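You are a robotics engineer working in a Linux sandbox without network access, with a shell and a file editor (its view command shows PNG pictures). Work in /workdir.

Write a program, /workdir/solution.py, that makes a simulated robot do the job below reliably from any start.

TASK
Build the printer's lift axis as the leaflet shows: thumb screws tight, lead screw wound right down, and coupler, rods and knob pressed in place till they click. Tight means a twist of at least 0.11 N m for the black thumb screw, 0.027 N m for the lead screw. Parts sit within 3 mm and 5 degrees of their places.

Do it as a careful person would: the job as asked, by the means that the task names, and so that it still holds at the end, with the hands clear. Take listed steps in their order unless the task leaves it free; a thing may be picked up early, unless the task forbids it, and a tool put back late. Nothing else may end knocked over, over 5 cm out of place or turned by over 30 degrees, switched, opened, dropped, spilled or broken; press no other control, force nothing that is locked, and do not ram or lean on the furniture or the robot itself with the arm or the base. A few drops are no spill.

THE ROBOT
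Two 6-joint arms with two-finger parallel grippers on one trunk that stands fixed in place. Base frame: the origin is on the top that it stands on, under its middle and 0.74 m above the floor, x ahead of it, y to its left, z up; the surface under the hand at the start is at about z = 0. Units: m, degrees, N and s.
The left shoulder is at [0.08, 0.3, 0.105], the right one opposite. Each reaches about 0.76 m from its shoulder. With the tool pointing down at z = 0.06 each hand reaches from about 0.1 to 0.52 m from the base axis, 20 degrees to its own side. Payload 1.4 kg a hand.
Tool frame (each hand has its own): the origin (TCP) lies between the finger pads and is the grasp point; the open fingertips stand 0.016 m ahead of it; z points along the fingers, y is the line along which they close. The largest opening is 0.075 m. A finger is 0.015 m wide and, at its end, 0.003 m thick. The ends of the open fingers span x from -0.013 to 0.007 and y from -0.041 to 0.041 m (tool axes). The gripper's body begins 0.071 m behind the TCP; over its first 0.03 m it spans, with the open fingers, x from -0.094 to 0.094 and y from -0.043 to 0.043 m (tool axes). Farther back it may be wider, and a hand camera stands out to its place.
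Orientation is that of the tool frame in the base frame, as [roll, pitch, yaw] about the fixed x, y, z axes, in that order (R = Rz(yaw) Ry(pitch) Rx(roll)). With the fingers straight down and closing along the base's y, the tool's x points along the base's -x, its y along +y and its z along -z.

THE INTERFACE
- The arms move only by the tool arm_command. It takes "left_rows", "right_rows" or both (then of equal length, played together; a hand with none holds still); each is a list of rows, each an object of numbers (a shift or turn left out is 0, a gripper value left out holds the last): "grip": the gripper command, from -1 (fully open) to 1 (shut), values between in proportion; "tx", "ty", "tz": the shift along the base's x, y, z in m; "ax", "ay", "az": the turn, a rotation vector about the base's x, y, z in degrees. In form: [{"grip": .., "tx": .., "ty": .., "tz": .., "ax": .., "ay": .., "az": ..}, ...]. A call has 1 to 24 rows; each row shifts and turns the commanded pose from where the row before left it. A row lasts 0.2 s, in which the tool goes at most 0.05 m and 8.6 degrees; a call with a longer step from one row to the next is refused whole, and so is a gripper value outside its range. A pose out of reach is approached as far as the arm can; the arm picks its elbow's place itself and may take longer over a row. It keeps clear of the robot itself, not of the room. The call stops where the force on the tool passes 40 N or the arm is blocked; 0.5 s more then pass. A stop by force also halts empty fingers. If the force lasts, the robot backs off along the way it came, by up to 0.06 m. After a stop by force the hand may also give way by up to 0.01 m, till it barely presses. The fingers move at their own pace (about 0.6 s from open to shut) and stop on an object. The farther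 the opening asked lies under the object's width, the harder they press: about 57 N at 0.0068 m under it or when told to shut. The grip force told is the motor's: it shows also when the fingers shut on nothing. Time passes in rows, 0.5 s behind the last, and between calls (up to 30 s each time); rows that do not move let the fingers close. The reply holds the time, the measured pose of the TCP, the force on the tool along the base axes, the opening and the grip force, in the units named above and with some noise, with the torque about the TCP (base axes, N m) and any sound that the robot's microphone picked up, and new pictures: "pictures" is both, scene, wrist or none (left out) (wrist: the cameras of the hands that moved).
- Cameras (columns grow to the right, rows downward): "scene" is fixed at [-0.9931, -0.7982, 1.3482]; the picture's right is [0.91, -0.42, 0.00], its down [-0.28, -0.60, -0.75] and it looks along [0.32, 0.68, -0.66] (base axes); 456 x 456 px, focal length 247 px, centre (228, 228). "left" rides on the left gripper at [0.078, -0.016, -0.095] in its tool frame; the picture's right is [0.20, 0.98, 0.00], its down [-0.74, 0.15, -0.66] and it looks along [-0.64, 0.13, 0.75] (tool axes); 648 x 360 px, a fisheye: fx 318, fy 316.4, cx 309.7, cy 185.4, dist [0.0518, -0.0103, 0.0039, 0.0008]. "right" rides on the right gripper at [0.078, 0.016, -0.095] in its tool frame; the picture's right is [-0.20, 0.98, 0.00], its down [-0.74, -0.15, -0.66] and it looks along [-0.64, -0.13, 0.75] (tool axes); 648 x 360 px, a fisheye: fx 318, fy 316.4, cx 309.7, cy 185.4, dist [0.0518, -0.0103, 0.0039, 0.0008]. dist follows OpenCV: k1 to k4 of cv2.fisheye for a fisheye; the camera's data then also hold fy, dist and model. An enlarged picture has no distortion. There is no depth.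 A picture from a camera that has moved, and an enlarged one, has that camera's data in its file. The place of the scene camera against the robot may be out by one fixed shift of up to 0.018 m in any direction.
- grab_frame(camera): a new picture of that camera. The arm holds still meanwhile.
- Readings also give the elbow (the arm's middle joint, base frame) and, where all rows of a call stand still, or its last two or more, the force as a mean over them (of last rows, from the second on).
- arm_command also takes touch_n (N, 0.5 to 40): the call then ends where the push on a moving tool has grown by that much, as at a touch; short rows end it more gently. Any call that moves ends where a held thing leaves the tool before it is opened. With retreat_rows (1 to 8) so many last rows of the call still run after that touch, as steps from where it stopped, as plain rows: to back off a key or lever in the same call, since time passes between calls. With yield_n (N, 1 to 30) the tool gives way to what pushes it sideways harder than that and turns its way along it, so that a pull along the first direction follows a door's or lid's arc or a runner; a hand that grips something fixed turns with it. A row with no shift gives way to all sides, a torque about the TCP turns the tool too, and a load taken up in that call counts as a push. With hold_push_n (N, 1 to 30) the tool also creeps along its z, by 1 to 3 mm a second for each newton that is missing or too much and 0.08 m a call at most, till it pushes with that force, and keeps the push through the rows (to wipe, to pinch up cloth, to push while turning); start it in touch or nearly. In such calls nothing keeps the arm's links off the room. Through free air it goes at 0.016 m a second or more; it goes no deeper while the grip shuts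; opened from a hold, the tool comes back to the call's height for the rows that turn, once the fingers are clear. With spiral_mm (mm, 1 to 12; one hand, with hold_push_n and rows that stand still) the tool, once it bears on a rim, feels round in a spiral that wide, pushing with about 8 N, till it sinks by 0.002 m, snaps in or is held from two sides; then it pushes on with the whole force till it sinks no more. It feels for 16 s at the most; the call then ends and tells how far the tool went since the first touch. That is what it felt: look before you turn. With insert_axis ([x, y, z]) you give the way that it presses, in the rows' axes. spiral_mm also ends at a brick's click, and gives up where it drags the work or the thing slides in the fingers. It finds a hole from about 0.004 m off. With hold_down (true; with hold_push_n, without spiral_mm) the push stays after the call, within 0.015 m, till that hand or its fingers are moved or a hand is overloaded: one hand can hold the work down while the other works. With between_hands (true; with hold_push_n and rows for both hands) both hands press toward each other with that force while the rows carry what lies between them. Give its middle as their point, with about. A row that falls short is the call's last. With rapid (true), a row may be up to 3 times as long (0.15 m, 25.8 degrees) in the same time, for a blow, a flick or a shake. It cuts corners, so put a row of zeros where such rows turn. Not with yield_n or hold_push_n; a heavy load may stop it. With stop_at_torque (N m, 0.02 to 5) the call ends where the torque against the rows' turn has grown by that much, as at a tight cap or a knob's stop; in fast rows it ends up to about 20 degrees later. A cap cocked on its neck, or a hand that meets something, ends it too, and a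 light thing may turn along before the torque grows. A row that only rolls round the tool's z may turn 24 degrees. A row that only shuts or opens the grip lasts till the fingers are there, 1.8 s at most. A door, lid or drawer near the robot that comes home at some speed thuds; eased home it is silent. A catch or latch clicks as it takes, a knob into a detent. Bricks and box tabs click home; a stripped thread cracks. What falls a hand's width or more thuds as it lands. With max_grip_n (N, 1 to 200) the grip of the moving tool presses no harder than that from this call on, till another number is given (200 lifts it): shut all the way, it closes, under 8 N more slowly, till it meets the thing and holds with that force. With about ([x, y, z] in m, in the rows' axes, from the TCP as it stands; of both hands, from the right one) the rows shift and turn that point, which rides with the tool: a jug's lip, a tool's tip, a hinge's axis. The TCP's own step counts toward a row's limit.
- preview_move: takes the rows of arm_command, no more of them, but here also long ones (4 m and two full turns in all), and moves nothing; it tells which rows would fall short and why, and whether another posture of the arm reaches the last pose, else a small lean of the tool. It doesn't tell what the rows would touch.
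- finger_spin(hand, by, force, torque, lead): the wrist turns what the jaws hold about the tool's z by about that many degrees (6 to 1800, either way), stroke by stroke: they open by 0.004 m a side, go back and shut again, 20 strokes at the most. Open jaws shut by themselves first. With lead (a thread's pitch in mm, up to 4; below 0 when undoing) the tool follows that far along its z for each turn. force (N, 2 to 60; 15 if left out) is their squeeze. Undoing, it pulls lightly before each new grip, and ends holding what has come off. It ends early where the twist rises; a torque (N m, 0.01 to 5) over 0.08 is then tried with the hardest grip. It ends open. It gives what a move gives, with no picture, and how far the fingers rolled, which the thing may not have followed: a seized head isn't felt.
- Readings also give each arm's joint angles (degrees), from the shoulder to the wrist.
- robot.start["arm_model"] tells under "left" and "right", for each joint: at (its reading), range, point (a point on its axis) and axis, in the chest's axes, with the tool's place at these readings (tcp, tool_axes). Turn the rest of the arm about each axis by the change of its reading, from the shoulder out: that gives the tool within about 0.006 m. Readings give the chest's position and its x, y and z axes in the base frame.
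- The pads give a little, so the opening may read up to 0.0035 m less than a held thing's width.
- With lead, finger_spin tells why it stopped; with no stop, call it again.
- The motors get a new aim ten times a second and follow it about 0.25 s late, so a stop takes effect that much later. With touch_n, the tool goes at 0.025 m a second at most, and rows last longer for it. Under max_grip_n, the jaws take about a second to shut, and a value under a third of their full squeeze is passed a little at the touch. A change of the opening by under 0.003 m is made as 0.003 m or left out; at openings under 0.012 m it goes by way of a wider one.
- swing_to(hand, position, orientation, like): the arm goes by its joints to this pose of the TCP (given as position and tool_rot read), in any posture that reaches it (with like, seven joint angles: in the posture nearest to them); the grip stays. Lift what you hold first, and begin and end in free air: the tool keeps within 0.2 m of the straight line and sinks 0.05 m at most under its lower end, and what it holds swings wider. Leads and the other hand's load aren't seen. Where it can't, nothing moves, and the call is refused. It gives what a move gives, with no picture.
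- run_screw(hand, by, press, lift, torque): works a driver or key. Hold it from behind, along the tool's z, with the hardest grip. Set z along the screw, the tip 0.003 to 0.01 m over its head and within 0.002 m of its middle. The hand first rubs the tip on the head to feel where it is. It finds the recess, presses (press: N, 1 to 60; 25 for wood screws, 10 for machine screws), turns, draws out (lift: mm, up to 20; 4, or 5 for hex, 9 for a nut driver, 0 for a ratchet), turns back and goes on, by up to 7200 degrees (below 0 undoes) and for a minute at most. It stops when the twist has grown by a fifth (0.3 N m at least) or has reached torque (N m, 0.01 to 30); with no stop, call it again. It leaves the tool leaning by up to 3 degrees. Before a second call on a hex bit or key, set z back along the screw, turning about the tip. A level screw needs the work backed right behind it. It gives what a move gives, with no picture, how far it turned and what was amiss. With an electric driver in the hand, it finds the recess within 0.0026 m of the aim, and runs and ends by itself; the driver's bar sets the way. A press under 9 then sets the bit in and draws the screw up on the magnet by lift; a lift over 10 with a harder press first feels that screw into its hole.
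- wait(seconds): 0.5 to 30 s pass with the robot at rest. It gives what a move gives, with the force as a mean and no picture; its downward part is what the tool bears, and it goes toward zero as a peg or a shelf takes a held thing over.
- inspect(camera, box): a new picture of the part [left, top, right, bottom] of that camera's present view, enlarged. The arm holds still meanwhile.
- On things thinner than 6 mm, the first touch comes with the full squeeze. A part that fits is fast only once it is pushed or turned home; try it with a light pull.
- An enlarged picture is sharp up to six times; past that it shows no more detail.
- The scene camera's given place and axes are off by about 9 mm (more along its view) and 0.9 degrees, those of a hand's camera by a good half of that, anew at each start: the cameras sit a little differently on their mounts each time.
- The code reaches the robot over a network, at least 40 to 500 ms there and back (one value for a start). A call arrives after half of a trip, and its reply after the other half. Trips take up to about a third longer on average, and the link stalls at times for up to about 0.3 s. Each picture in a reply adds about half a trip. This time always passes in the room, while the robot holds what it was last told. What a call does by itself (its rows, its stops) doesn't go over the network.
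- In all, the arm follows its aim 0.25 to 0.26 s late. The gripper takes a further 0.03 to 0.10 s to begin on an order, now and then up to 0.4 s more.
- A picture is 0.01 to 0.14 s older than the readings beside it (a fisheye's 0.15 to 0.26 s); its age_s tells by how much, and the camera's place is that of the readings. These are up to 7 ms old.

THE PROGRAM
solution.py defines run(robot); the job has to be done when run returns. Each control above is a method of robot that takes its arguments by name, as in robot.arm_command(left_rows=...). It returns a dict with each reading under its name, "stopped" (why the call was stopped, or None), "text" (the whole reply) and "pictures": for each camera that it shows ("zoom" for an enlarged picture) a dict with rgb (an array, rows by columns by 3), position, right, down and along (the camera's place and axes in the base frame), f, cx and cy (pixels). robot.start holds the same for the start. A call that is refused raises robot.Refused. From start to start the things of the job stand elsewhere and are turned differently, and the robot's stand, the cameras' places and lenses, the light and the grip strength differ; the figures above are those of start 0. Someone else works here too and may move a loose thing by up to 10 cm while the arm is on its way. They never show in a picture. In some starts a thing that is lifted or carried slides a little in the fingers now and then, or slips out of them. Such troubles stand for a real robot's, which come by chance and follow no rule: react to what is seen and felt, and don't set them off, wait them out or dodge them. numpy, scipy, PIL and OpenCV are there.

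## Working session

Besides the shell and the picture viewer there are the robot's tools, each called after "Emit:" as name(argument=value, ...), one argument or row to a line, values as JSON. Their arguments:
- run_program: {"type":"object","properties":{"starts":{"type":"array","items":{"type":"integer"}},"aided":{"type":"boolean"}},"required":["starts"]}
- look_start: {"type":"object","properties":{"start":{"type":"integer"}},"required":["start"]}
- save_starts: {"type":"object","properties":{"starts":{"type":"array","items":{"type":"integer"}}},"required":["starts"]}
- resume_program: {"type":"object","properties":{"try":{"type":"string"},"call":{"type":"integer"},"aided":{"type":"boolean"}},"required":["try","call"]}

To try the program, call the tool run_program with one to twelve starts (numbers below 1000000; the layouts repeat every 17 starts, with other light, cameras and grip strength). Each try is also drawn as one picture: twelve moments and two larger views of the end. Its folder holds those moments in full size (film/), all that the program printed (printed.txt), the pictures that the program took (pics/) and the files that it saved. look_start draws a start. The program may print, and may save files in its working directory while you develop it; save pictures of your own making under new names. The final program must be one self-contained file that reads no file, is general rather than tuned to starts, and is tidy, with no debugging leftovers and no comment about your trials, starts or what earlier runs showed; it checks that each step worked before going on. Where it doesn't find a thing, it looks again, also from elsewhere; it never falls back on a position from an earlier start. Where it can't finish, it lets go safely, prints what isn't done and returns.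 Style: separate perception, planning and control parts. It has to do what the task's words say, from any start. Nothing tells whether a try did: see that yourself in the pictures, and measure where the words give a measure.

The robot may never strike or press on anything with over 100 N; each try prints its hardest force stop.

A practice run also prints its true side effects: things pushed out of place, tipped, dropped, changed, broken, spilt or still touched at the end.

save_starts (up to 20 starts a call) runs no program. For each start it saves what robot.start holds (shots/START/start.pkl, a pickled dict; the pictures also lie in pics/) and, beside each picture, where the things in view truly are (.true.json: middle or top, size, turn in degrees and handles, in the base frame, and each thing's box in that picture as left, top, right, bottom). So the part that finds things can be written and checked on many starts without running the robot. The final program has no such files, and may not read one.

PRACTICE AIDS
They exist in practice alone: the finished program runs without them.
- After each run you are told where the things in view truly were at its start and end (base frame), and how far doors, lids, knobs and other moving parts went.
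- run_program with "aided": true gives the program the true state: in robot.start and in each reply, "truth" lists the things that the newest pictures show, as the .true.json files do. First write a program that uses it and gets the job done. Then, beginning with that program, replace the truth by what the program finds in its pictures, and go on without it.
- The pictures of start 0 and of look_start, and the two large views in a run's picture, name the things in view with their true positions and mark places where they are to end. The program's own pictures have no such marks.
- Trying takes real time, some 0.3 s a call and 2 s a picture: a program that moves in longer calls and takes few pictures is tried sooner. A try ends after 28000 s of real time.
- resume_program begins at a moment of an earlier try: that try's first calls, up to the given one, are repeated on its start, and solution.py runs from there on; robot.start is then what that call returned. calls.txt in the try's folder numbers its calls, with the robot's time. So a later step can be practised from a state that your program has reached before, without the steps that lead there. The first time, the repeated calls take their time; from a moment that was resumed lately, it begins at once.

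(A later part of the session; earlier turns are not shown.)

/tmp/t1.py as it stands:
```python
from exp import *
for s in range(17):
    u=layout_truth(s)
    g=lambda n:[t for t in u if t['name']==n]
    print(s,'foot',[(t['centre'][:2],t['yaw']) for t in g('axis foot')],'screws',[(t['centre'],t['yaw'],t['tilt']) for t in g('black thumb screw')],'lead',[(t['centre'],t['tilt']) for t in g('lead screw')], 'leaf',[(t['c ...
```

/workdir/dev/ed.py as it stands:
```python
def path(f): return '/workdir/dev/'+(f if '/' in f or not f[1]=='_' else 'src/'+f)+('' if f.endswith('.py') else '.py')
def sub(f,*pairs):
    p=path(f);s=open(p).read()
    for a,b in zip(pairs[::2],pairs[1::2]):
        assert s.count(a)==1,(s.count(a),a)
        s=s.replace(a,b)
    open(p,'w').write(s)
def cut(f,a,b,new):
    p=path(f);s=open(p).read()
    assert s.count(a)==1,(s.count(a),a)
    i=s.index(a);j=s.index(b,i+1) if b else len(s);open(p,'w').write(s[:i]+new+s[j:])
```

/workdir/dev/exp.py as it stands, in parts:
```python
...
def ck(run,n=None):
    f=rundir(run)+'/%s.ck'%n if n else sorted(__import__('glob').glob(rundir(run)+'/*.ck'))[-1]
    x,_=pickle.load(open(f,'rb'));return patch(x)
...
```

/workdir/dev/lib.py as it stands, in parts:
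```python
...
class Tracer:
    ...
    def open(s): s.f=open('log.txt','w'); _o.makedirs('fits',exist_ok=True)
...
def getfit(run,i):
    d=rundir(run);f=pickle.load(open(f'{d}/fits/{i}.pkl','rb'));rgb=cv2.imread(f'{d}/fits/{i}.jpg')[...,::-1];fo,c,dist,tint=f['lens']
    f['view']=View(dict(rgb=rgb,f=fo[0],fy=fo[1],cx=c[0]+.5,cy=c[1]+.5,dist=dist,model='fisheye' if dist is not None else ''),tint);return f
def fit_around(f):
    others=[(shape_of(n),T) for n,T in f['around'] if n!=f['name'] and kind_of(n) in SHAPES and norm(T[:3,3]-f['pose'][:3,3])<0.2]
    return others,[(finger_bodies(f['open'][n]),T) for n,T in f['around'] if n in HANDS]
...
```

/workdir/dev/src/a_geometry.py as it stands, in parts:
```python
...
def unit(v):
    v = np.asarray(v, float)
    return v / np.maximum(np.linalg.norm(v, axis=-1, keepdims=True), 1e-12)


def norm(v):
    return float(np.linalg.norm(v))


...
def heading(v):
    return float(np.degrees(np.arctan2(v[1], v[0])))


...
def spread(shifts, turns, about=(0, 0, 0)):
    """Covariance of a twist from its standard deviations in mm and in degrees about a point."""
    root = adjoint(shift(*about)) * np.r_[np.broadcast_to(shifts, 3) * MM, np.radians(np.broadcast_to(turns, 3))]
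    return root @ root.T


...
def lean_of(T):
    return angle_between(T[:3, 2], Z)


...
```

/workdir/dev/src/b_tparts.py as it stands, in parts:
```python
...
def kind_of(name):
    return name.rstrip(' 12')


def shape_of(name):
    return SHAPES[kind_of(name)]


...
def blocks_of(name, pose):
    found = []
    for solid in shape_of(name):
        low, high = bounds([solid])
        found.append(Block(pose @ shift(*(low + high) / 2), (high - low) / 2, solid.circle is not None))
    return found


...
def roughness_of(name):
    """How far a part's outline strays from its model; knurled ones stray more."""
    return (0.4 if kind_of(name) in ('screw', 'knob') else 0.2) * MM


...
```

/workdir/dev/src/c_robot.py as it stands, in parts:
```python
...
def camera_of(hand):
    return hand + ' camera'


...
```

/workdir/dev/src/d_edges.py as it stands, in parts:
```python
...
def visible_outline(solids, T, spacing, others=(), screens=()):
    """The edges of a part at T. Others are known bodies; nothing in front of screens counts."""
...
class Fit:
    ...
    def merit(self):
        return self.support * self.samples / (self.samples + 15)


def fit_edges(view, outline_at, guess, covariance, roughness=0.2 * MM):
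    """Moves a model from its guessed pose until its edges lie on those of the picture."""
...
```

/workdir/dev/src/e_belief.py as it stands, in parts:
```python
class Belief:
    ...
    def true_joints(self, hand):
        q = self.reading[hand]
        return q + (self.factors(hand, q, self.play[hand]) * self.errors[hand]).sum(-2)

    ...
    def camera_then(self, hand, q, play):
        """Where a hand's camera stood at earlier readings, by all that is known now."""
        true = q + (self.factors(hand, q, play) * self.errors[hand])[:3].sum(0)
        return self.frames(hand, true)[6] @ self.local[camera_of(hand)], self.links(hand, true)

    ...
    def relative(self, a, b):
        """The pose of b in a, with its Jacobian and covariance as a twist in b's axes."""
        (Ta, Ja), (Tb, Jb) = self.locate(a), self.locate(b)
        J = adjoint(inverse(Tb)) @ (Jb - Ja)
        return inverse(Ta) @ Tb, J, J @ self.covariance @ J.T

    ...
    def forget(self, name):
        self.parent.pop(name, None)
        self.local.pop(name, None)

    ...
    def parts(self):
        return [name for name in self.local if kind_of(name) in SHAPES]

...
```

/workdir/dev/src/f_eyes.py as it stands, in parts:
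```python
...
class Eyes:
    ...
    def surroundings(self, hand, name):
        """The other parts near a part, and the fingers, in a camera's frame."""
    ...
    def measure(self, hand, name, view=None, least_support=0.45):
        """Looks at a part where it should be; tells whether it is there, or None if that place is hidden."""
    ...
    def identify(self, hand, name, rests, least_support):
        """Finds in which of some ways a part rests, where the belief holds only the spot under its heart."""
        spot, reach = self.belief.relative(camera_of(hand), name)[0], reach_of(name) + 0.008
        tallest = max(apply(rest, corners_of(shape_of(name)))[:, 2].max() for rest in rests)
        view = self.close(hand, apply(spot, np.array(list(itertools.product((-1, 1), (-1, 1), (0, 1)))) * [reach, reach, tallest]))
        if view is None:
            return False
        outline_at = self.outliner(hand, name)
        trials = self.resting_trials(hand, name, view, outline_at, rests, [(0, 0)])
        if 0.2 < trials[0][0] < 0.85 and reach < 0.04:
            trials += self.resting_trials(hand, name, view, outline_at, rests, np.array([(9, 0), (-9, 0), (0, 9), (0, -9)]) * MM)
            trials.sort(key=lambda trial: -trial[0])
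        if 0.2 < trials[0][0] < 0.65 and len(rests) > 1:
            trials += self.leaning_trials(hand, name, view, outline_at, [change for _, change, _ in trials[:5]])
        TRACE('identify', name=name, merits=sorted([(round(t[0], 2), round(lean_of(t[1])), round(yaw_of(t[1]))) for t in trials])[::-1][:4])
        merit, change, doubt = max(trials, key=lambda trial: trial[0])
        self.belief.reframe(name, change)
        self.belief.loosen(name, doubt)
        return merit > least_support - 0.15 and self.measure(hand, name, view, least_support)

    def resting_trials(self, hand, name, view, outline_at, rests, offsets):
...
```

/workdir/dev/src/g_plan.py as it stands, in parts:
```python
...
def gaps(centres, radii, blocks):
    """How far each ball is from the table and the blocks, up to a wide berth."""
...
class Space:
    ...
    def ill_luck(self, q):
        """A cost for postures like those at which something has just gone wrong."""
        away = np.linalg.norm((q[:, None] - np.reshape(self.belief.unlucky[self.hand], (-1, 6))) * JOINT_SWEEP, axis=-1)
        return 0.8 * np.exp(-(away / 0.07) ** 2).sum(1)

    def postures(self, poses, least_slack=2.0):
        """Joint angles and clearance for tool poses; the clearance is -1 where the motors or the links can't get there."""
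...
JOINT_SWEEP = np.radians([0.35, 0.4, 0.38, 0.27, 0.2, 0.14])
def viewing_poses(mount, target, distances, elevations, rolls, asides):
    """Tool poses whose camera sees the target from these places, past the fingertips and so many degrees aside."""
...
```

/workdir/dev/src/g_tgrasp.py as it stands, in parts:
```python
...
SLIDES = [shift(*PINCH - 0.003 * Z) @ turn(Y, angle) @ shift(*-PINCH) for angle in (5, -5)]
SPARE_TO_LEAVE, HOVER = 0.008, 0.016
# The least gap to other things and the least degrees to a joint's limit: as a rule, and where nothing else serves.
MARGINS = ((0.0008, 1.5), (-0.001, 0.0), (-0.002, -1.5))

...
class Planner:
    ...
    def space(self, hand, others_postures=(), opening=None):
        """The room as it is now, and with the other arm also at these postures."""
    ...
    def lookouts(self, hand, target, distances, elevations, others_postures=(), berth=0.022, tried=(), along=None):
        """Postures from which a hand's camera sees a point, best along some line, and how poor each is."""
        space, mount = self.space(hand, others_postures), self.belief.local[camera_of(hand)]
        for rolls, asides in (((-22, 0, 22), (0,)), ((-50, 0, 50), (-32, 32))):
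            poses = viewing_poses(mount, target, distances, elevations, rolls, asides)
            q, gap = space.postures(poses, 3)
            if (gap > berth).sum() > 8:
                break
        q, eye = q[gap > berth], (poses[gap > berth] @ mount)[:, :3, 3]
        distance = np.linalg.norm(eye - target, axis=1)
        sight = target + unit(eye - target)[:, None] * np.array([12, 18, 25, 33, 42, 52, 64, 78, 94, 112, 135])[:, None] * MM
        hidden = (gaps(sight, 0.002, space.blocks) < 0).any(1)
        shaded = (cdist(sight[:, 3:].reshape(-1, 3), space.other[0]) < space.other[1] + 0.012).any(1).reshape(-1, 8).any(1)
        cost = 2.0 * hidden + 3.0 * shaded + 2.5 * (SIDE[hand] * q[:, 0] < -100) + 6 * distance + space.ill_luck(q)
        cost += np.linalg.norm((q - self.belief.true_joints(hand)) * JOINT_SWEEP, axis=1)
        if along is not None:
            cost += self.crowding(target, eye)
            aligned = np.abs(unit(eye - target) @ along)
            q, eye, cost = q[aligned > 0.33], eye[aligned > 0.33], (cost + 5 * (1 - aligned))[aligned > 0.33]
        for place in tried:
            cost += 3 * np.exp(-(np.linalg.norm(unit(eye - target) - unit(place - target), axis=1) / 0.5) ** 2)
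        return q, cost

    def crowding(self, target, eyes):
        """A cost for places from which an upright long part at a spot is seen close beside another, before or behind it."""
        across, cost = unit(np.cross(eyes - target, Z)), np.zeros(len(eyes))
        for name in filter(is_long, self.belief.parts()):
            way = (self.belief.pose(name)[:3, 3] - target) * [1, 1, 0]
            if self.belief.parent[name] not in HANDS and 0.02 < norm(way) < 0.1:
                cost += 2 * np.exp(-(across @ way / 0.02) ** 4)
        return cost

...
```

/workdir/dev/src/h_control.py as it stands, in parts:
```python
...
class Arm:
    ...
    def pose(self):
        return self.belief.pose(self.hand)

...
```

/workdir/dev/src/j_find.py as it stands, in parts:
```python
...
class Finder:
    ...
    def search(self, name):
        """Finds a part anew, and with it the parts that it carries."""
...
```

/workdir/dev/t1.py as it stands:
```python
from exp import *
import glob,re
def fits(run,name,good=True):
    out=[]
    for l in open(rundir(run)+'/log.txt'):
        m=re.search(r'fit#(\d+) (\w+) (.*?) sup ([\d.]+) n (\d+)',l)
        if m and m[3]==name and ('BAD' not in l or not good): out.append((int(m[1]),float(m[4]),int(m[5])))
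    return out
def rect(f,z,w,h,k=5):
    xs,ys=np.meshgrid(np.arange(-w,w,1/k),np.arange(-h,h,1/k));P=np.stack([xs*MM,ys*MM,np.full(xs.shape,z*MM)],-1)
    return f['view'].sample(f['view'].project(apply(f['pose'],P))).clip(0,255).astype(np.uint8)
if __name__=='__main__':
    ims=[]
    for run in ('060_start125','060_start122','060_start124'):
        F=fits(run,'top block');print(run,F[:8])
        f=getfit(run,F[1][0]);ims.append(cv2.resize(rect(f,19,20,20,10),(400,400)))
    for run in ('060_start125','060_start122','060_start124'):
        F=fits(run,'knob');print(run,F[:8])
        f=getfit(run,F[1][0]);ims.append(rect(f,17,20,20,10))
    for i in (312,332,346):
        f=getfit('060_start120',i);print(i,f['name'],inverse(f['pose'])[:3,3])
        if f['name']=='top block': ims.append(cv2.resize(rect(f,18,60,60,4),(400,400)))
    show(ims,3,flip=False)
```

View /tmp/a.png

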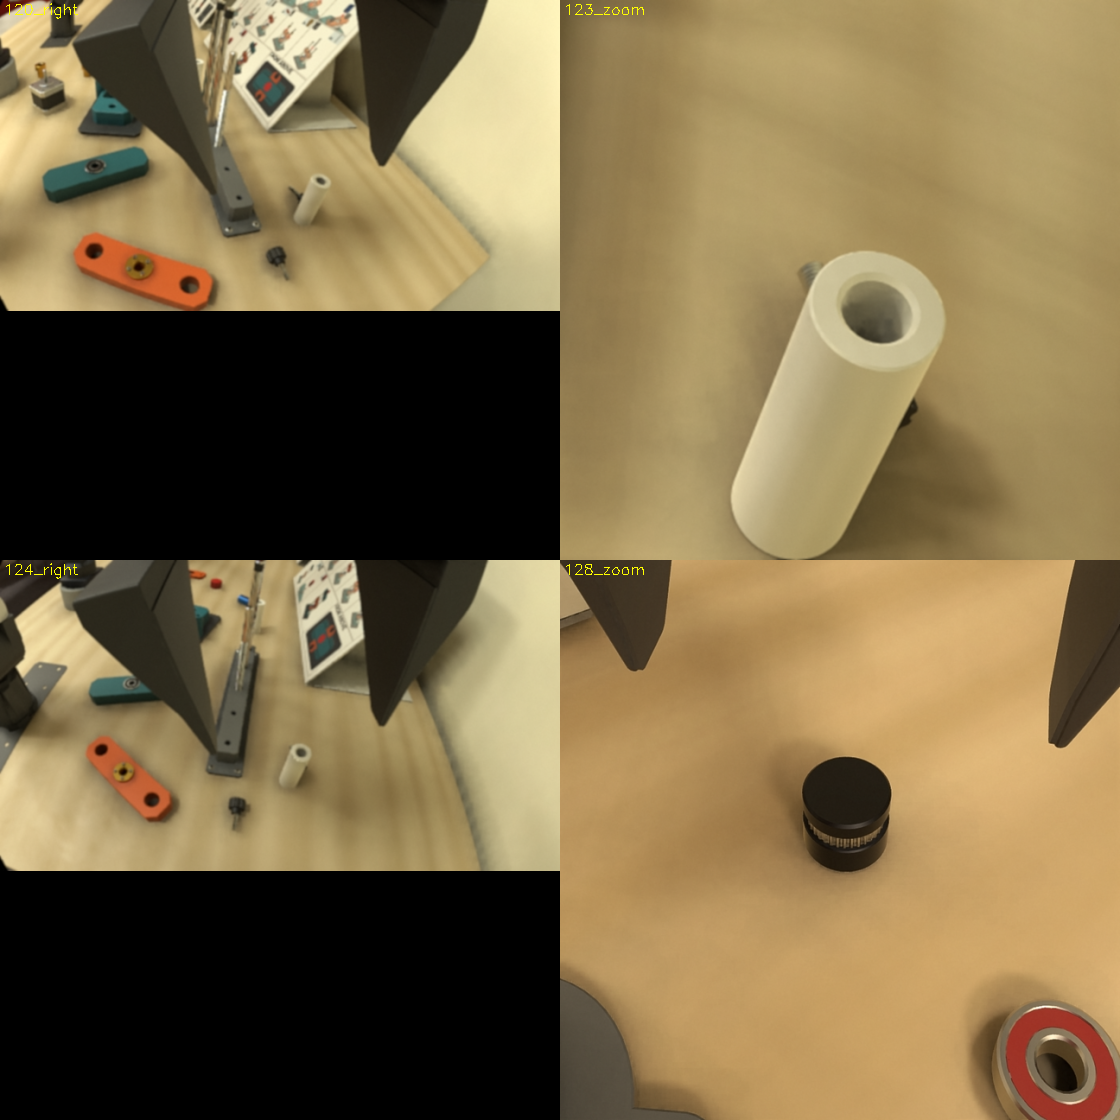

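```bash
cd /workdir/dev; cat src/d_edges.py | sed -n 95,266p; python3 - <<'E'
from exp import *
x=ck('076_start146','0106');b=x.belief
for n in b.parts(): print(n,b.parent[n],b.pose(n)[:3,3].round(3))
t=np.array([0.433,-0.29,0.008]);p=x.planner
sp=p.space('right');mount=b.local[camera_of('right')]
poses=viewing_poses(mount,t,(0.17,0.21,0.26,0.32),(42,54,66),(-22,0,22),(0,));q,gap=sp.postures(poses,3);eye=(poses[gap>0.022]@mount)[:,:3,3]
sight=t+unit(eye-t)[:,None]*np.array([12,18,25,33,42,52,64,78,94,112,135])[:,None]*MM
print(len(eye),[ (type(k).__name__,round(float((gaps(sight,0.002,[k])<0).any(1).mean()),2)) for k in sp.blocks if (gaps(sight,0.002,[k])<0).any()])
print(np.unique(np.round([heading(e-t) for e in eye])))
E
```

```text
    material = np.full(len(rays), '', dtype='U8')
    for solids, T in bodies:
        eye, local = inverse(T)[:3, 3], rays @ T[:3, :3]
        for solid in solids:
            t, face = solid.cast(eye, local)
            near = t < depth
            if near.any():
                depth[near], material[near] = t[near], solid.colour
                normal[near] = solid.normals[face[near]] @ T[:3, :3].T
                if solid.holes:
                    flat = np.flatnonzero(near & (face >= len(solid.normals) - 2))
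                    material[flat[solid.in_hole(eye + t[flat, None] * local[flat], face[flat])]] = 'hole'
    return depth, material, normal


def visible_outline(solids, T, spacing, others=(), screens=()):
    """The edges of a part at T. Others are known bodies; nothing in front of screens counts."""
    eye = inverse(T)[:3, 3]
    points, tangents = [], []
    for solid in solids:
        p, t = solid.edges(eye, spacing)
        distance = np.linalg.norm(p - eye, axis=1)
        seen = np.ones(len(p), bool)
        for other in solids:
            if other is not solid:
                seen &= other.cast(eye, unit(p - eye))[0] > distance - 0.9 * MM
        points.append(p[seen])
        tangents.append(t[seen])
    points, tangents = np.vstack(points), np.vstack(tangents)
    P = apply(T, points)
    distance = np.linalg.norm(P, axis=1)
    across = unit(np.cross(P, tangents @ T[:3, :3].T)) * 0.7 * MM
    seen = np.ones(len(P), bool)
    for side in (-1, 1):
        rays = unit(P + side * across)
        seen &= trace(others, rays)[0] > distance - 3 * MM
        seen &= trace(screens, unit(P + 2 * side * across))[0] > distance + 4 * MM
    d0, before, n0 = trace([(solids, T), *others], unit(P - across))
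    d1, after, n1 = trace([(solids, T), *others], unit(P + across))
    drop = np.minimum(d1, 9) - np.minimum(d0, 9)
    crease = before == after
    seen &= ~(crease & (((n0 * n1).sum(1) > 0.8) | (before == '') | (before == 'hole')))
    weight = np.where(crease, 0.35, np.where((before == 'hole') | (after == 'hole'), 0.5, 1.0))
    mirrored = ((before == 'gold') & (after == 'orange')) | ((before == 'orange') & (after == 'gold'))
    weight[mirrored] = 0.15
    return Outline(points, tangents, before, after, np.sign(drop) * (np.abs(drop) > 0.004), weight).select(seen)


def edge_scores(view, outline, pixels, normals, reach):
    """For each sample, how much each place along its normal looks like its edge."""
    pitch = max(1.0, reach / 24)
    offsets = np.arange(-int(reach / pitch) - 3, int(reach / pitch) + 4) * pitch
    lines = pixels[:, None] + offsets[:, None] * normals[:, None]
    along = normals[:, None, ::-1] * [-2.0, 2.0]
    rgb = (view.sample(lines) + view.sample(lines + along) + view.sample(lines - along)) / 3
    log = np.log(rgb + 25)
    slope = np.sqrt(((log[:, 4:-2] - log[:, 2:-4]) ** 2).mean(-1))
    tones = view.tones(rgb)
    before, after = tones[:, :-6], tones[:, 6:]
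    gate = np.ones(slope.shape, np.float32)
    for own, other, inner, outer in ((outline.before, outline.after, before, after),
                                     (outline.after, outline.before, after, before)):
        for colour in set(own) - {'', 'hole'}:
            rows = own == colour
            gate[rows] *= 0.04 + 0.96 * likeness(colour, inner[rows], at_rim=True)
            rows = rows & (other != colour) & (other != 'hole')
            contrast = inner[rows] - outer[rows]
            if colour in VIVID:
                gate[rows] *= 1 - 0.9 * likeness(colour, outer[rows])
            elif colour in ('dark', 'slate'):
                plain = ~np.isin(other[rows], (*VIVID, 'dark'))[:, None]
                gate[rows] *= np.where(plain, 0.03 + 0.97 * step(-0.1 - contrast[..., 2], 0.1), 1)
            elif colour in ('white', 'alloy'):
                bare = (other[rows] == '')[:, None]
                gate[rows] *= np.where(bare, 0.25 + 0.75 * step(contrast[..., 1] - 0.03, 0.04), 1)
    peak = np.zeros(slope.shape, bool)
    peak[:, 1:-1] = (slope[:, 1:-1] >= slope[:, :-2]) & (slope[:, 1:-1] > slope[:, 2:])
    bend = np.ones_like(slope)
    bend[:, 1:-1] = np.maximum(2 * slope[:, 1:-1] - slope[:, :-2] - slope[:, 2:], 1e-6)
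    places = np.tile(offsets[3:-3], (len(slope), 1))
    places[:, 1:-1] += pitch * np.clip((slope[:, 2:] - slope[:, :-2]) / (2 * bend[:, 1:-1]), -0.5, 0.5)
    score = peak * gate * slope ** 2 / (slope ** 2 + 0.06 ** 2) * np.minimum(1, 0.5 + 2 * slope)
    return places, score * view.holds(lines[:, 3:-3], 1), pitch


def edge_motion(view, outline, T):
    """Pixels and normals of the samples, and how a twist of the part and a swelling of its outline move them along these."""
    P = apply(T, outline.points)
    pixels = view.project(P)
    gradient = np.stack([(view.project(P + 1e-5 * e) - pixels) / 1e-5 for e in np.eye(3)], -1)
    across = unit(np.cross(P, outline.tangents @ T[:3, :3].T))
    direction = np.einsum('nij,nj->ni', gradient, outline.tangents @ T[:3, :3].T)
    normals = unit(direction[:, ::-1] * [-1, 1])
    normals *= np.sign(np.einsum('ni,nij,nj->n', normals, gradient, across))[:, None]
    g = np.einsum('ni,nij->nj', normals, gradient) @ T[:3, :3]
    usable = view.holds(pixels) & (P[:, 2] > 0.02) & (np.linalg.norm(direction, axis=1) * P[:, 2] > 0.15 * view.focal[0])
    return pixels, normals, np.c_[g, np.cross(outline.points, g), outline.outside * np.linalg.norm(g, axis=1)], usable


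class Fit:
    """A part's pose in the camera, the information on its twist, and the share of edges found."""

    def __init__(self, pose, information, support, samples):
        self.pose, self.information, self.support, self.samples = pose, information, support, samples

    def merit(self):
        return self.support * self.samples / (self.samples + 15)


def fit_edges(view, outline_at, guess, covariance, roughness=0.2 * MM):
    """Moves a model from its guessed pose until its edges lie on those of the picture."""
    T, rng, covariance = guess, np.random.default_rng(0), np.pad(covariance, (0, 1))
    covariance[6, 6] = (0.6 * roughness) ** 2
    prior = np.linalg.inv(covariance)
    failed = Fit(guess, np.zeros((6, 6)), 0.0, 0)
    reach = None
    for _ in range(6):
        outline = outline_at(T)
        pixels, normals, J, usable = edge_motion(view, outline, T)
        if usable.sum() < 12:
            return failed
        outline, pixels, normals, J = outline.select(usable), pixels[usable], normals[usable], J[usable]
        scale = view.focal[0] / norm(apply(T, outline.points.mean(0)))
        fine = max(0.6, roughness * scale)
        first = reach is None
        if first:
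            reach = float(np.clip(2.5 * np.sqrt(((J @ covariance) * J).sum(1)).mean(), 5 * fine, 150))
        last = not first and reach <= 5 * fine
        places, score, pitch = edge_scores(view, outline, pixels, normals, reach)
        offset = np.r_[to_twist(inverse(guess) @ T), 0.0]
        blur = max(fine, reach / 10)
        starts = [np.zeros(7)]
        if first:
            starts += best_twists(score, pitch, outline.weight, J, covariance, blur, rng)
        results = [settle(places, score, outline.weight, J, prior, offset, d,
                          (2 * blur, blur, blur, max(fine, blur / 2)), fine) for d in starts]
        d, _, information, support = max(results, key=lambda r: r[1])
        T = T @ from_twist(d)
        if last:
            break
        reach = max(5 * fine, reach / 3)
    information -= np.outer(information[6], information[6]) / (information[6, 6] + prior[6, 6])
    return Fit(T, information[:6, :6], support, len(J))


def best_twists(score, pitch, weight, J, covariance, blur, rng):
    """The most promising of many random twists."""
    width = 2 * int(1.2 * blur / pitch) + 1
    field = cv2.blur(cv2.dilate(score.astype(np.float32), np.ones((1, width))), (width, 1))
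    field[:, [0, -1]] = 0
    rows = np.arange(len(J))[::max(1, len(J) // 150)]
    draws = rng.standard_normal((3000, 7))
    twists = draws @ np.linalg.cholesky(covariance).T
    columns = np.clip(np.rint(twists @ J[rows].T / pitch).astype(int) + score.shape[1] // 2, 0, score.shape[1] - 1)
    merit = field[rows, columns] @ weight[rows] / weight[rows].sum() - 0.002 * (draws ** 2).sum(1)
    return list(twists[np.argsort(-merit)[:8]])


def settle(places, score, weight, J, prior, offset, d, widths, fine):
    """Alternates between choosing an edge for each sample and solving for the twist."""
    rows = np.arange(len(J))
    share = min(1.0, 14 / weight.sum())
    for width in (*widths, widths[-1]):
        pull = score * np.exp(-0.5 * ((places - (J @ d)[:, None]) / width) ** 2)
        best = pull.argmax(1)
        strength = pull[rows, best]
        w = weight * strength / (strength + 0.15) * share / (0.6 * fine) ** 2
        information = J.T @ (J * w[:, None])
        d = np.linalg.solve(information + prior, J.T @ (w * places[rows, best]) - prior @ offset)
    merit = strength @ weight / weight.sum() - 0.002 * (d + offset) @ prior @ (d + offset)
    hit = (score * (np.abs(places - (J @ d)[:, None]) < 2 * fine)).max(1) > 0.12
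    return d, merit, information, float(hit @ weight / weight.sum())
foot base [ 0.243 -0.088 -0.   ]
stand base [ 0.361 -0.223  0.   ]
carriage base [ 0.263 -0.355  0.   ]
top block base [ 0.223 -0.235  0.   ]
strap base [0.183 0.167 0.   ]
motor base [ 0.13 -0.07  0.  ]
knob base [0.258 0.117 0.   ]
coupler base [0.341 0.044 0.01 ]
bushing 1 base [0.175 0.032 0.   ]
bushing 2 base [0.085 0.04  0.   ]
sleeve 1 base [ 0.365 -0.045  0.   ]
sleeve 2 base [ 0.433 -0.328  0.   ]
rod 1 stand [ 0.362 -0.139  0.005]
rod 2 stand [ 0.361 -0.18   0.005]
lead screw stand [ 0.361 -0.223  0.004]
screw 1 base [ 0.376 -0.392  0.007]
screw 2 base [0.346 0.367 0.001]
12 [('Block', 0.5), ('Block', 0.08)]
[-156. -144. -132. -120. -108.]
```

```bash
cd /workdir/dev; cat > t2.py <<'E'
from t1 import *
import os
def shank(f):
    others,fingers=fit_around(f);shank,*head=shape_of('screw')
    fit=fit_edges(f['view'],lambda T:visible_outline([shank],T,0.001,[(head,T),*others],fingers),f['pose'],spread(0.3,1),0.4*MM)
    return round(fit.support,2),fit.samples
for d in sorted(glob.glob('/workdir/runs/0[5-7]*')):
    if not os.path.exists(d+'/log.txt') or not os.path.exists(d+'/fits'): continue
    L=open(d+'/log.txt').read().splitlines();out=[]
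    for a,l in zip(L,L[1:]):
        m=re.search(r'fit#(\d+) (\w+) (screw \d) sup ([\d.]+) n (\d+)',l)
        if m and 'identify name=screw' in a and 'BAD' not in l and os.path.exists(d+'/fits/%s.pkl'%m[1]):
            f=getfit(os.path.basename(d),int(m[1]));out.append((int(m[1]),float(m[4]),round(lean_of(f['cam']@f['pose'])),*shank(f)))
    if out: print(os.path.basename(d),out[:7])
E
python3 t2.py
```

```text
055_start12 [(36, 0.98, 90, 1.0, 32), (37, 0.98, 90, 1.0, 32)]
055_start2 [(41, 0.91, 91, 0.78, 56), (79, 0.87, 105, 0.88, 48), (93, 0.77, 75, 0.8, 30), (113, 0.86, 91, 1.0, 42), (252, 0.95, 91, 1.0, 39), (320, 0.99, 180, 1.0, 48), (329, 0.93, 180, 0.98, 48)]
055_start3 [(36, 0.96, 90, 0.98, 44), (99, 0.99, 90, 0.9, 56), (114, 0.99, 90, 0.99, 56), (136, 0.98, 91, 0.94, 56), (159, 0.8, 91, 0.95, 44), (181, 0.97, 90, 0.96, 56)]
055_start5 [(38, 0.96, 90, 0.97, 32), (39, 0.97, 90, 0.98, 54), (74, 0.95, 180, 0.98, 48)]
055_start8 [(36, 0.88, 90, 1.0, 48), (37, 0.98, 90, 1.0, 48), (91, 0.89, 90, 1.0, 48)]
055_start9 [(37, 0.97, 90, 1.0, 32), (38, 0.99, 91, 0.91, 51)]
056_start17 [(25, 0.99, 89, 0.93, 42), (27, 0.95, 90, 0.92, 56)]
056_start40 [(26, 1.0, 89, 1.0, 22), (28, 0.98, 90, 0.98, 48)]
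056_start47 [(25, 0.99, 91, 1.0, 36), (28, 0.93, 89, 0.93, 54)]
056_start59 [(25, 0.92, 90, 0.95, 55), (28, 0.95, 89, 0.98, 48), (95, 0.98, 91, 1.0, 33)]
060_start120 [(27, 0.95, 75, 1.0, 34)]
060_start121 [(27, 0.97, 90, 0.94, 56)]
060_start122 [(26, 0.95, 90, 0.91, 44)]
060_start123 [(26, 0.89, 75, 1.0, 40), (29, 0.93, 91, 0.89, 56)]
060_start124 [(26, 0.96, 90, 1.0, 49), (29, 0.93, 77, 1.0, 40)]
060_start125 [(25, 0.91, 90, 1.0, 36), (28, 0.98, 90, 0.87, 48)]
060_start126 [(26, 0.96, 90, 0.95, 56), (29, 0.85, 90, 1.0, 56), (66, 0.98, 75, 0.97, 38)]
060_start127 [(25, 0.9, 90, 1.0, 48), (28, 0.96, 90, 1.0, 48), (66, 0.98, 90, 0.97, 56)]
063_start128 [(25, 0.94, 89, 1.0, 44), (28, 0.97, 90, 0.96, 56)]
063_start129 [(25, 0.92, 89, 0.85, 52), (28, 0.81, 91, 0.9, 21)]
063_start131 [(26, 0.95, 90, 1.0, 34), (29, 0.99, 89, 1.0, 22), (67, 0.93, 90, 1.0, 40), (77, 0.96, 91, 1.0, 56)]
063_start132 [(25, 0.78, 76, 1.0, 36), (28, 0.93, 90, 0.93, 48)]
063_start133 [(26, 0.91, 90, 0.93, 40), (29, 0.97, 90, 1.0, 44)]
063_start134 [(35, 0.92, 91, 1.0, 40), (38, 0.96, 90, 0.92, 55), (207, 0.74, 75, 0.79, 56), (210, 0.92, 75, 0.94, 31), (213, 0.78, 75, 1.0, 32)]
063_start135 [(25, 0.95, 90, 0.88, 56), (28, 0.97, 89, 0.95, 44)]
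063_start136 [(25, 0.9, 90, 1.0, 56), (28, 0.93, 91, 0.96, 56)]
070_start137 [(26, 0.89, 75, 1.0, 20)]
070_start138 [(29, 0.97, 90, 0.98, 56)]
070_start139 [(25, 0.94, 90, 1.0, 40)]
070_start140 [(26, 0.9, 91, 0.8, 56), (29, 0.91, 75, 1.0, 40)]
070_start141 [(26, 0.97, 90, 0.93, 44), (29, 1.0, 92, 0.98, 43)]
070_start142 [(25, 0.99, 89, 0.95, 22), (28, 0.98, 90, 0.91, 48), (77, 0.97, 73, 0.98, 43)]
070_start143 [(27, 0.96, 89, 0.95, 44), (31, 0.76, 92, 0.95, 44)]
070_start144 [(26, 0.76, 91, 0.8, 48), (29, 0.89, 90, 0.89, 48), (79, 0.9, 91, 0.82, 56)]
070_start145 [(25, 0.95, 89, 1.0, 54), (28, 0.96, 90, 0.89, 56)]
076_start146 [(26, 0.86, 88, 0.94, 52), (29, 0.92, 42, 0.0, 0), (66, 0.91, 43, 0.0, 0), (72, 0.84, 55, 0.5, 12), (82, 0.74, 58, 0.0, 0), (93, 0.83, 54, 0.0, 0), (100, 0.74, 57, 0.07, 14)]
076_start148 [(26, 1.0, 91, 1.0, 34)]
076_start149 [(26, 0.97, 89, 0.98, 44), (29, 0.96, 92, 0.97, 39)]
076_start151 [(28, 0.95, 89, 1.0, 44), (31, 0.95, 91, 1.0, 55)]
076_start152 [(27, 0.97, 90, 0.96, 56), (30, 0.97, 90, 0.98, 55)]
076_start153 [(25, 0.94, 91, 0.96, 56), (28, 0.93, 91, 0.96, 55), (68, 0.96, 75, 0.92, 56)]
076_start154 [(27, 0.96, 74, 1.0, 18)]
076_start155 [(27, 0.98, 90, 0.98, 56)]
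076_start156 [(25, 0.95, 91, 1.0, 40), (89, 1.0, 180, 1.0, 56)]
076_start157 [(26, 0.93, 91, 0.96, 56), (29, 0.85, 75, 1.0, 40)]
```

```bash
cd /workdir/dev; cat > e1.py <<'E'
from ed import *
sub('f_eyes',"""        return merit > least_support - 0.15 and self.measure(hand, name, view, least_support)
""","""        seen = merit > least_support - 0.15 and self.measure(hand, name, view, least_support)
        return seen and (kind_of(name) != 'screw' or self.shows_shank(hand, name, view))

    def shows_shank(self, hand, name, view):
        \"\"\"Whether the thin steel end of a screw is seen, which other small black things lack.\"\"\"
        (shank, *head), (others, fingers) = shape_of(name), self.surroundings(hand, name)
        outline_at = lambda T: visible_outline([shank], T, 0.001, [(head, T), *others], fingers)
        pose = self.belief.relative(camera_of(hand), name)[0]
        return fit_edges(view, outline_at, pose, spread(0.3, 1), roughness_of(name)).merit() > 0.35
""")
sub('g_tgrasp',"""        for rolls, asides in (((-22, 0, 22), (0,)), ((-50, 0, 50), (-32, 32))):
            poses = viewing_poses(mount, target, distances, elevations, rolls, asides)
            q, gap = space.postures(poses, 3)
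            if (gap > berth).sum() > 8:
                break
        q, eye = q[gap > berth], (poses[gap > berth] @ mount)[:, :3, 3]
        distance = np.linalg.norm(eye - target, axis=1)
        sight = target + unit(eye - target)[:, None] * np.array([12, 18, 25, 33, 42, 52, 64, 78, 94, 112, 135])[:, None] * MM
        hidden = (gaps(sight, 0.002, space.blocks) < 0).any(1)
        shaded = (cdist(sight[:, 3:].reshape(-1, 3), space.other[0]) < space.other[1] + 0.012).any(1).reshape(-1, 8).any(1)
        cost = 2.0 * hidden + 3.0 * shaded + 2.5 * (SIDE[hand] * q[:, 0] < -100) + 6 * distance + space.ill_luck(q)
        cost += np.linalg.norm((q - self.belief.true_joints(hand)) * JOINT_SWEEP, axis=1)
""","""        q, eye = np.zeros((0, 6)), np.zeros((0, 3))
        for rolls, asides in (((-22, 0, 22), (0,)), ((-50, 0, 50), (-32, 32))):
            poses = viewing_poses(mount, target, distances, elevations, rolls, asides)
            postures, gap = space.postures(poses, 3)
            q, eye = np.vstack([q, postures[gap > berth]]), np.vstack([eye, (poses[gap > berth] @ mount)[:, :3, 3]])
            sight = target + unit(eye - target)[:, None] * SIGHT_STEPS[:, None]
            screened = self.screening(target, sight)
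            if (screened < 1).sum() > 8:
                break
        hidden = (gaps(sight, 0.002, space.blocks) < 0).any(1)
        shaded = (cdist(sight[:, 3:].reshape(-1, 3), space.other[0]) < space.other[1] + 0.012).any(1).reshape(-1, 8).any(1)
        cost = 2.0 * hidden + screened + 3.0 * shaded + 2.5 * (SIDE[hand] * q[:, 0] < -100) + space.ill_luck(q)
        cost += 6 * np.linalg.norm(eye - target, axis=1) + np.linalg.norm((q - self.belief.true_joints(hand)) * JOINT_SWEEP, axis=1)
""","""    def crowding(self, target, eyes):
""","""    def screening(self, target, sight):
        \"\"\"A cost for lines of sight to a spot that pass close to a loose part, other than the one at that spot.\"\"\"
        room = np.full(len(sight), 0.012)
        for name in SEATS:
            blocks = blocks_of(name, self.belief.pose(name)) if self.belief.parent.get(name) == 'base' else []
            if blocks and gaps(target[None], 0.0, blocks)[0] > 0.002:
                room = np.minimum(room, gaps(sight, 0.0, blocks).min(1))
        return 2 * np.minimum(1.5, 1 - room / 0.012)

    def crowding(self, target, eyes):
""","""SPARE_TO_LEAVE, HOVER = 0.008, 0.016
""","""SPARE_TO_LEAVE, HOVER = 0.008, 0.016
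SIGHT_STEPS = np.array([12, 18, 25, 33, 42, 52, 64, 78, 94, 112, 135]) * MM
""")
E
python3 e1.py; grep -n "def gaps" -A16 src/g_plan.py; grep -n "def viewing_poses" -A16 src/*.py | cut -d- -f3-; python3 - <<'E'
from exp import *
x=ck('076_start146','0106');b=x.belief;b.forget('screw 2')
for t in ([0.433,-0.29,0.008],[0.439,-0.299,0.008]):
  t=np.array(t);p=x.planner;tried=[]
  for k in range(3):
    t0=time.time();q,c=p.lookouts('right',t,(0.17,0.21,0.26,0.32),(42,54,66),tried=tried);i=c.argmin()
    cam=b.camera_then('right',q[i],np.zeros(6))[0][:3,3];tried.append(cam)
    print(len(q),c[i].round(2),round(heading(cam-t)),round(np.degrees(np.arcsin(unit(cam-t)[2]))),norm(cam-t).round(2),'%.2f'%(time.time()-t0))
E
```

```text
65:def gaps(centres, radii, blocks):
66-    """How far each ball is from the table and the blocks, up to a wide berth."""
67-    points, radius = centres.reshape(-1, 3), np.broadcast_to(radii, centres.shape[:-1]).ravel()
68-    gap = np.minimum(points[:, 2] - radius, WIDE_BERTH)
69-    if len(points):
70-        reach = radius + WIDE_BERTH
71-        low, high = (points - reach[:, None]).T.copy(), (points + reach[:, None]).T.copy()
72-        least, most = low.min(1), high.max(1)
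73-        for block in blocks:
74-            a, b = block.pose[:3, 3] - block.extent, block.pose[:3, 3] + block.extent
75-            if (b > least).all() and (a < most).all():
76-                near = np.flatnonzero((low[2] < b[2]) & (low[0] < b[0]) & (high[0] > a[0])
77-                                      & (low[1] < b[1]) & (high[1] > a[1]))
78-                gap[near] = np.minimum(gap[near], block.distance(points[near]) - radius[near])
79-    return gap.reshape(centres.shape[:-1])
80-
81-
src/g_plan.py:208:def viewing_poses(mount, target, distances, elevations, rolls, asides):
    """Tool poses whose camera sees the target from these places, past the fingertips and so many degrees aside."""
    grids = np.meshgrid(distances, elevations, np.arange(0, 360, 12), rolls, (8, 17), asides)
    d, elevation, azimuth, roll, past, aside = (grid.ravel() for grid in grids)
    sight = Rotation.from_euler('ZYX', np.c_[azimuth, elevation, roll], degrees=True)
    axis = sight * Rotation.from_euler('YZ', np.c_[-past, aside], degrees=True)
    camera = np.tile(np.eye(4), (len(d), 1, 1))
    camera[:, :3, :3] = axis.as_matrix() @ np.c_[Y, Z, X]
    camera[:, :3, 3] = target - d[:, None] * sight.apply(X)
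    return camera @ inverse(mount)Traceback (most recent call last):
  File "<stdin>", line 8, in <module>
AttributeError: 'float' object has no attribute 'round'
```

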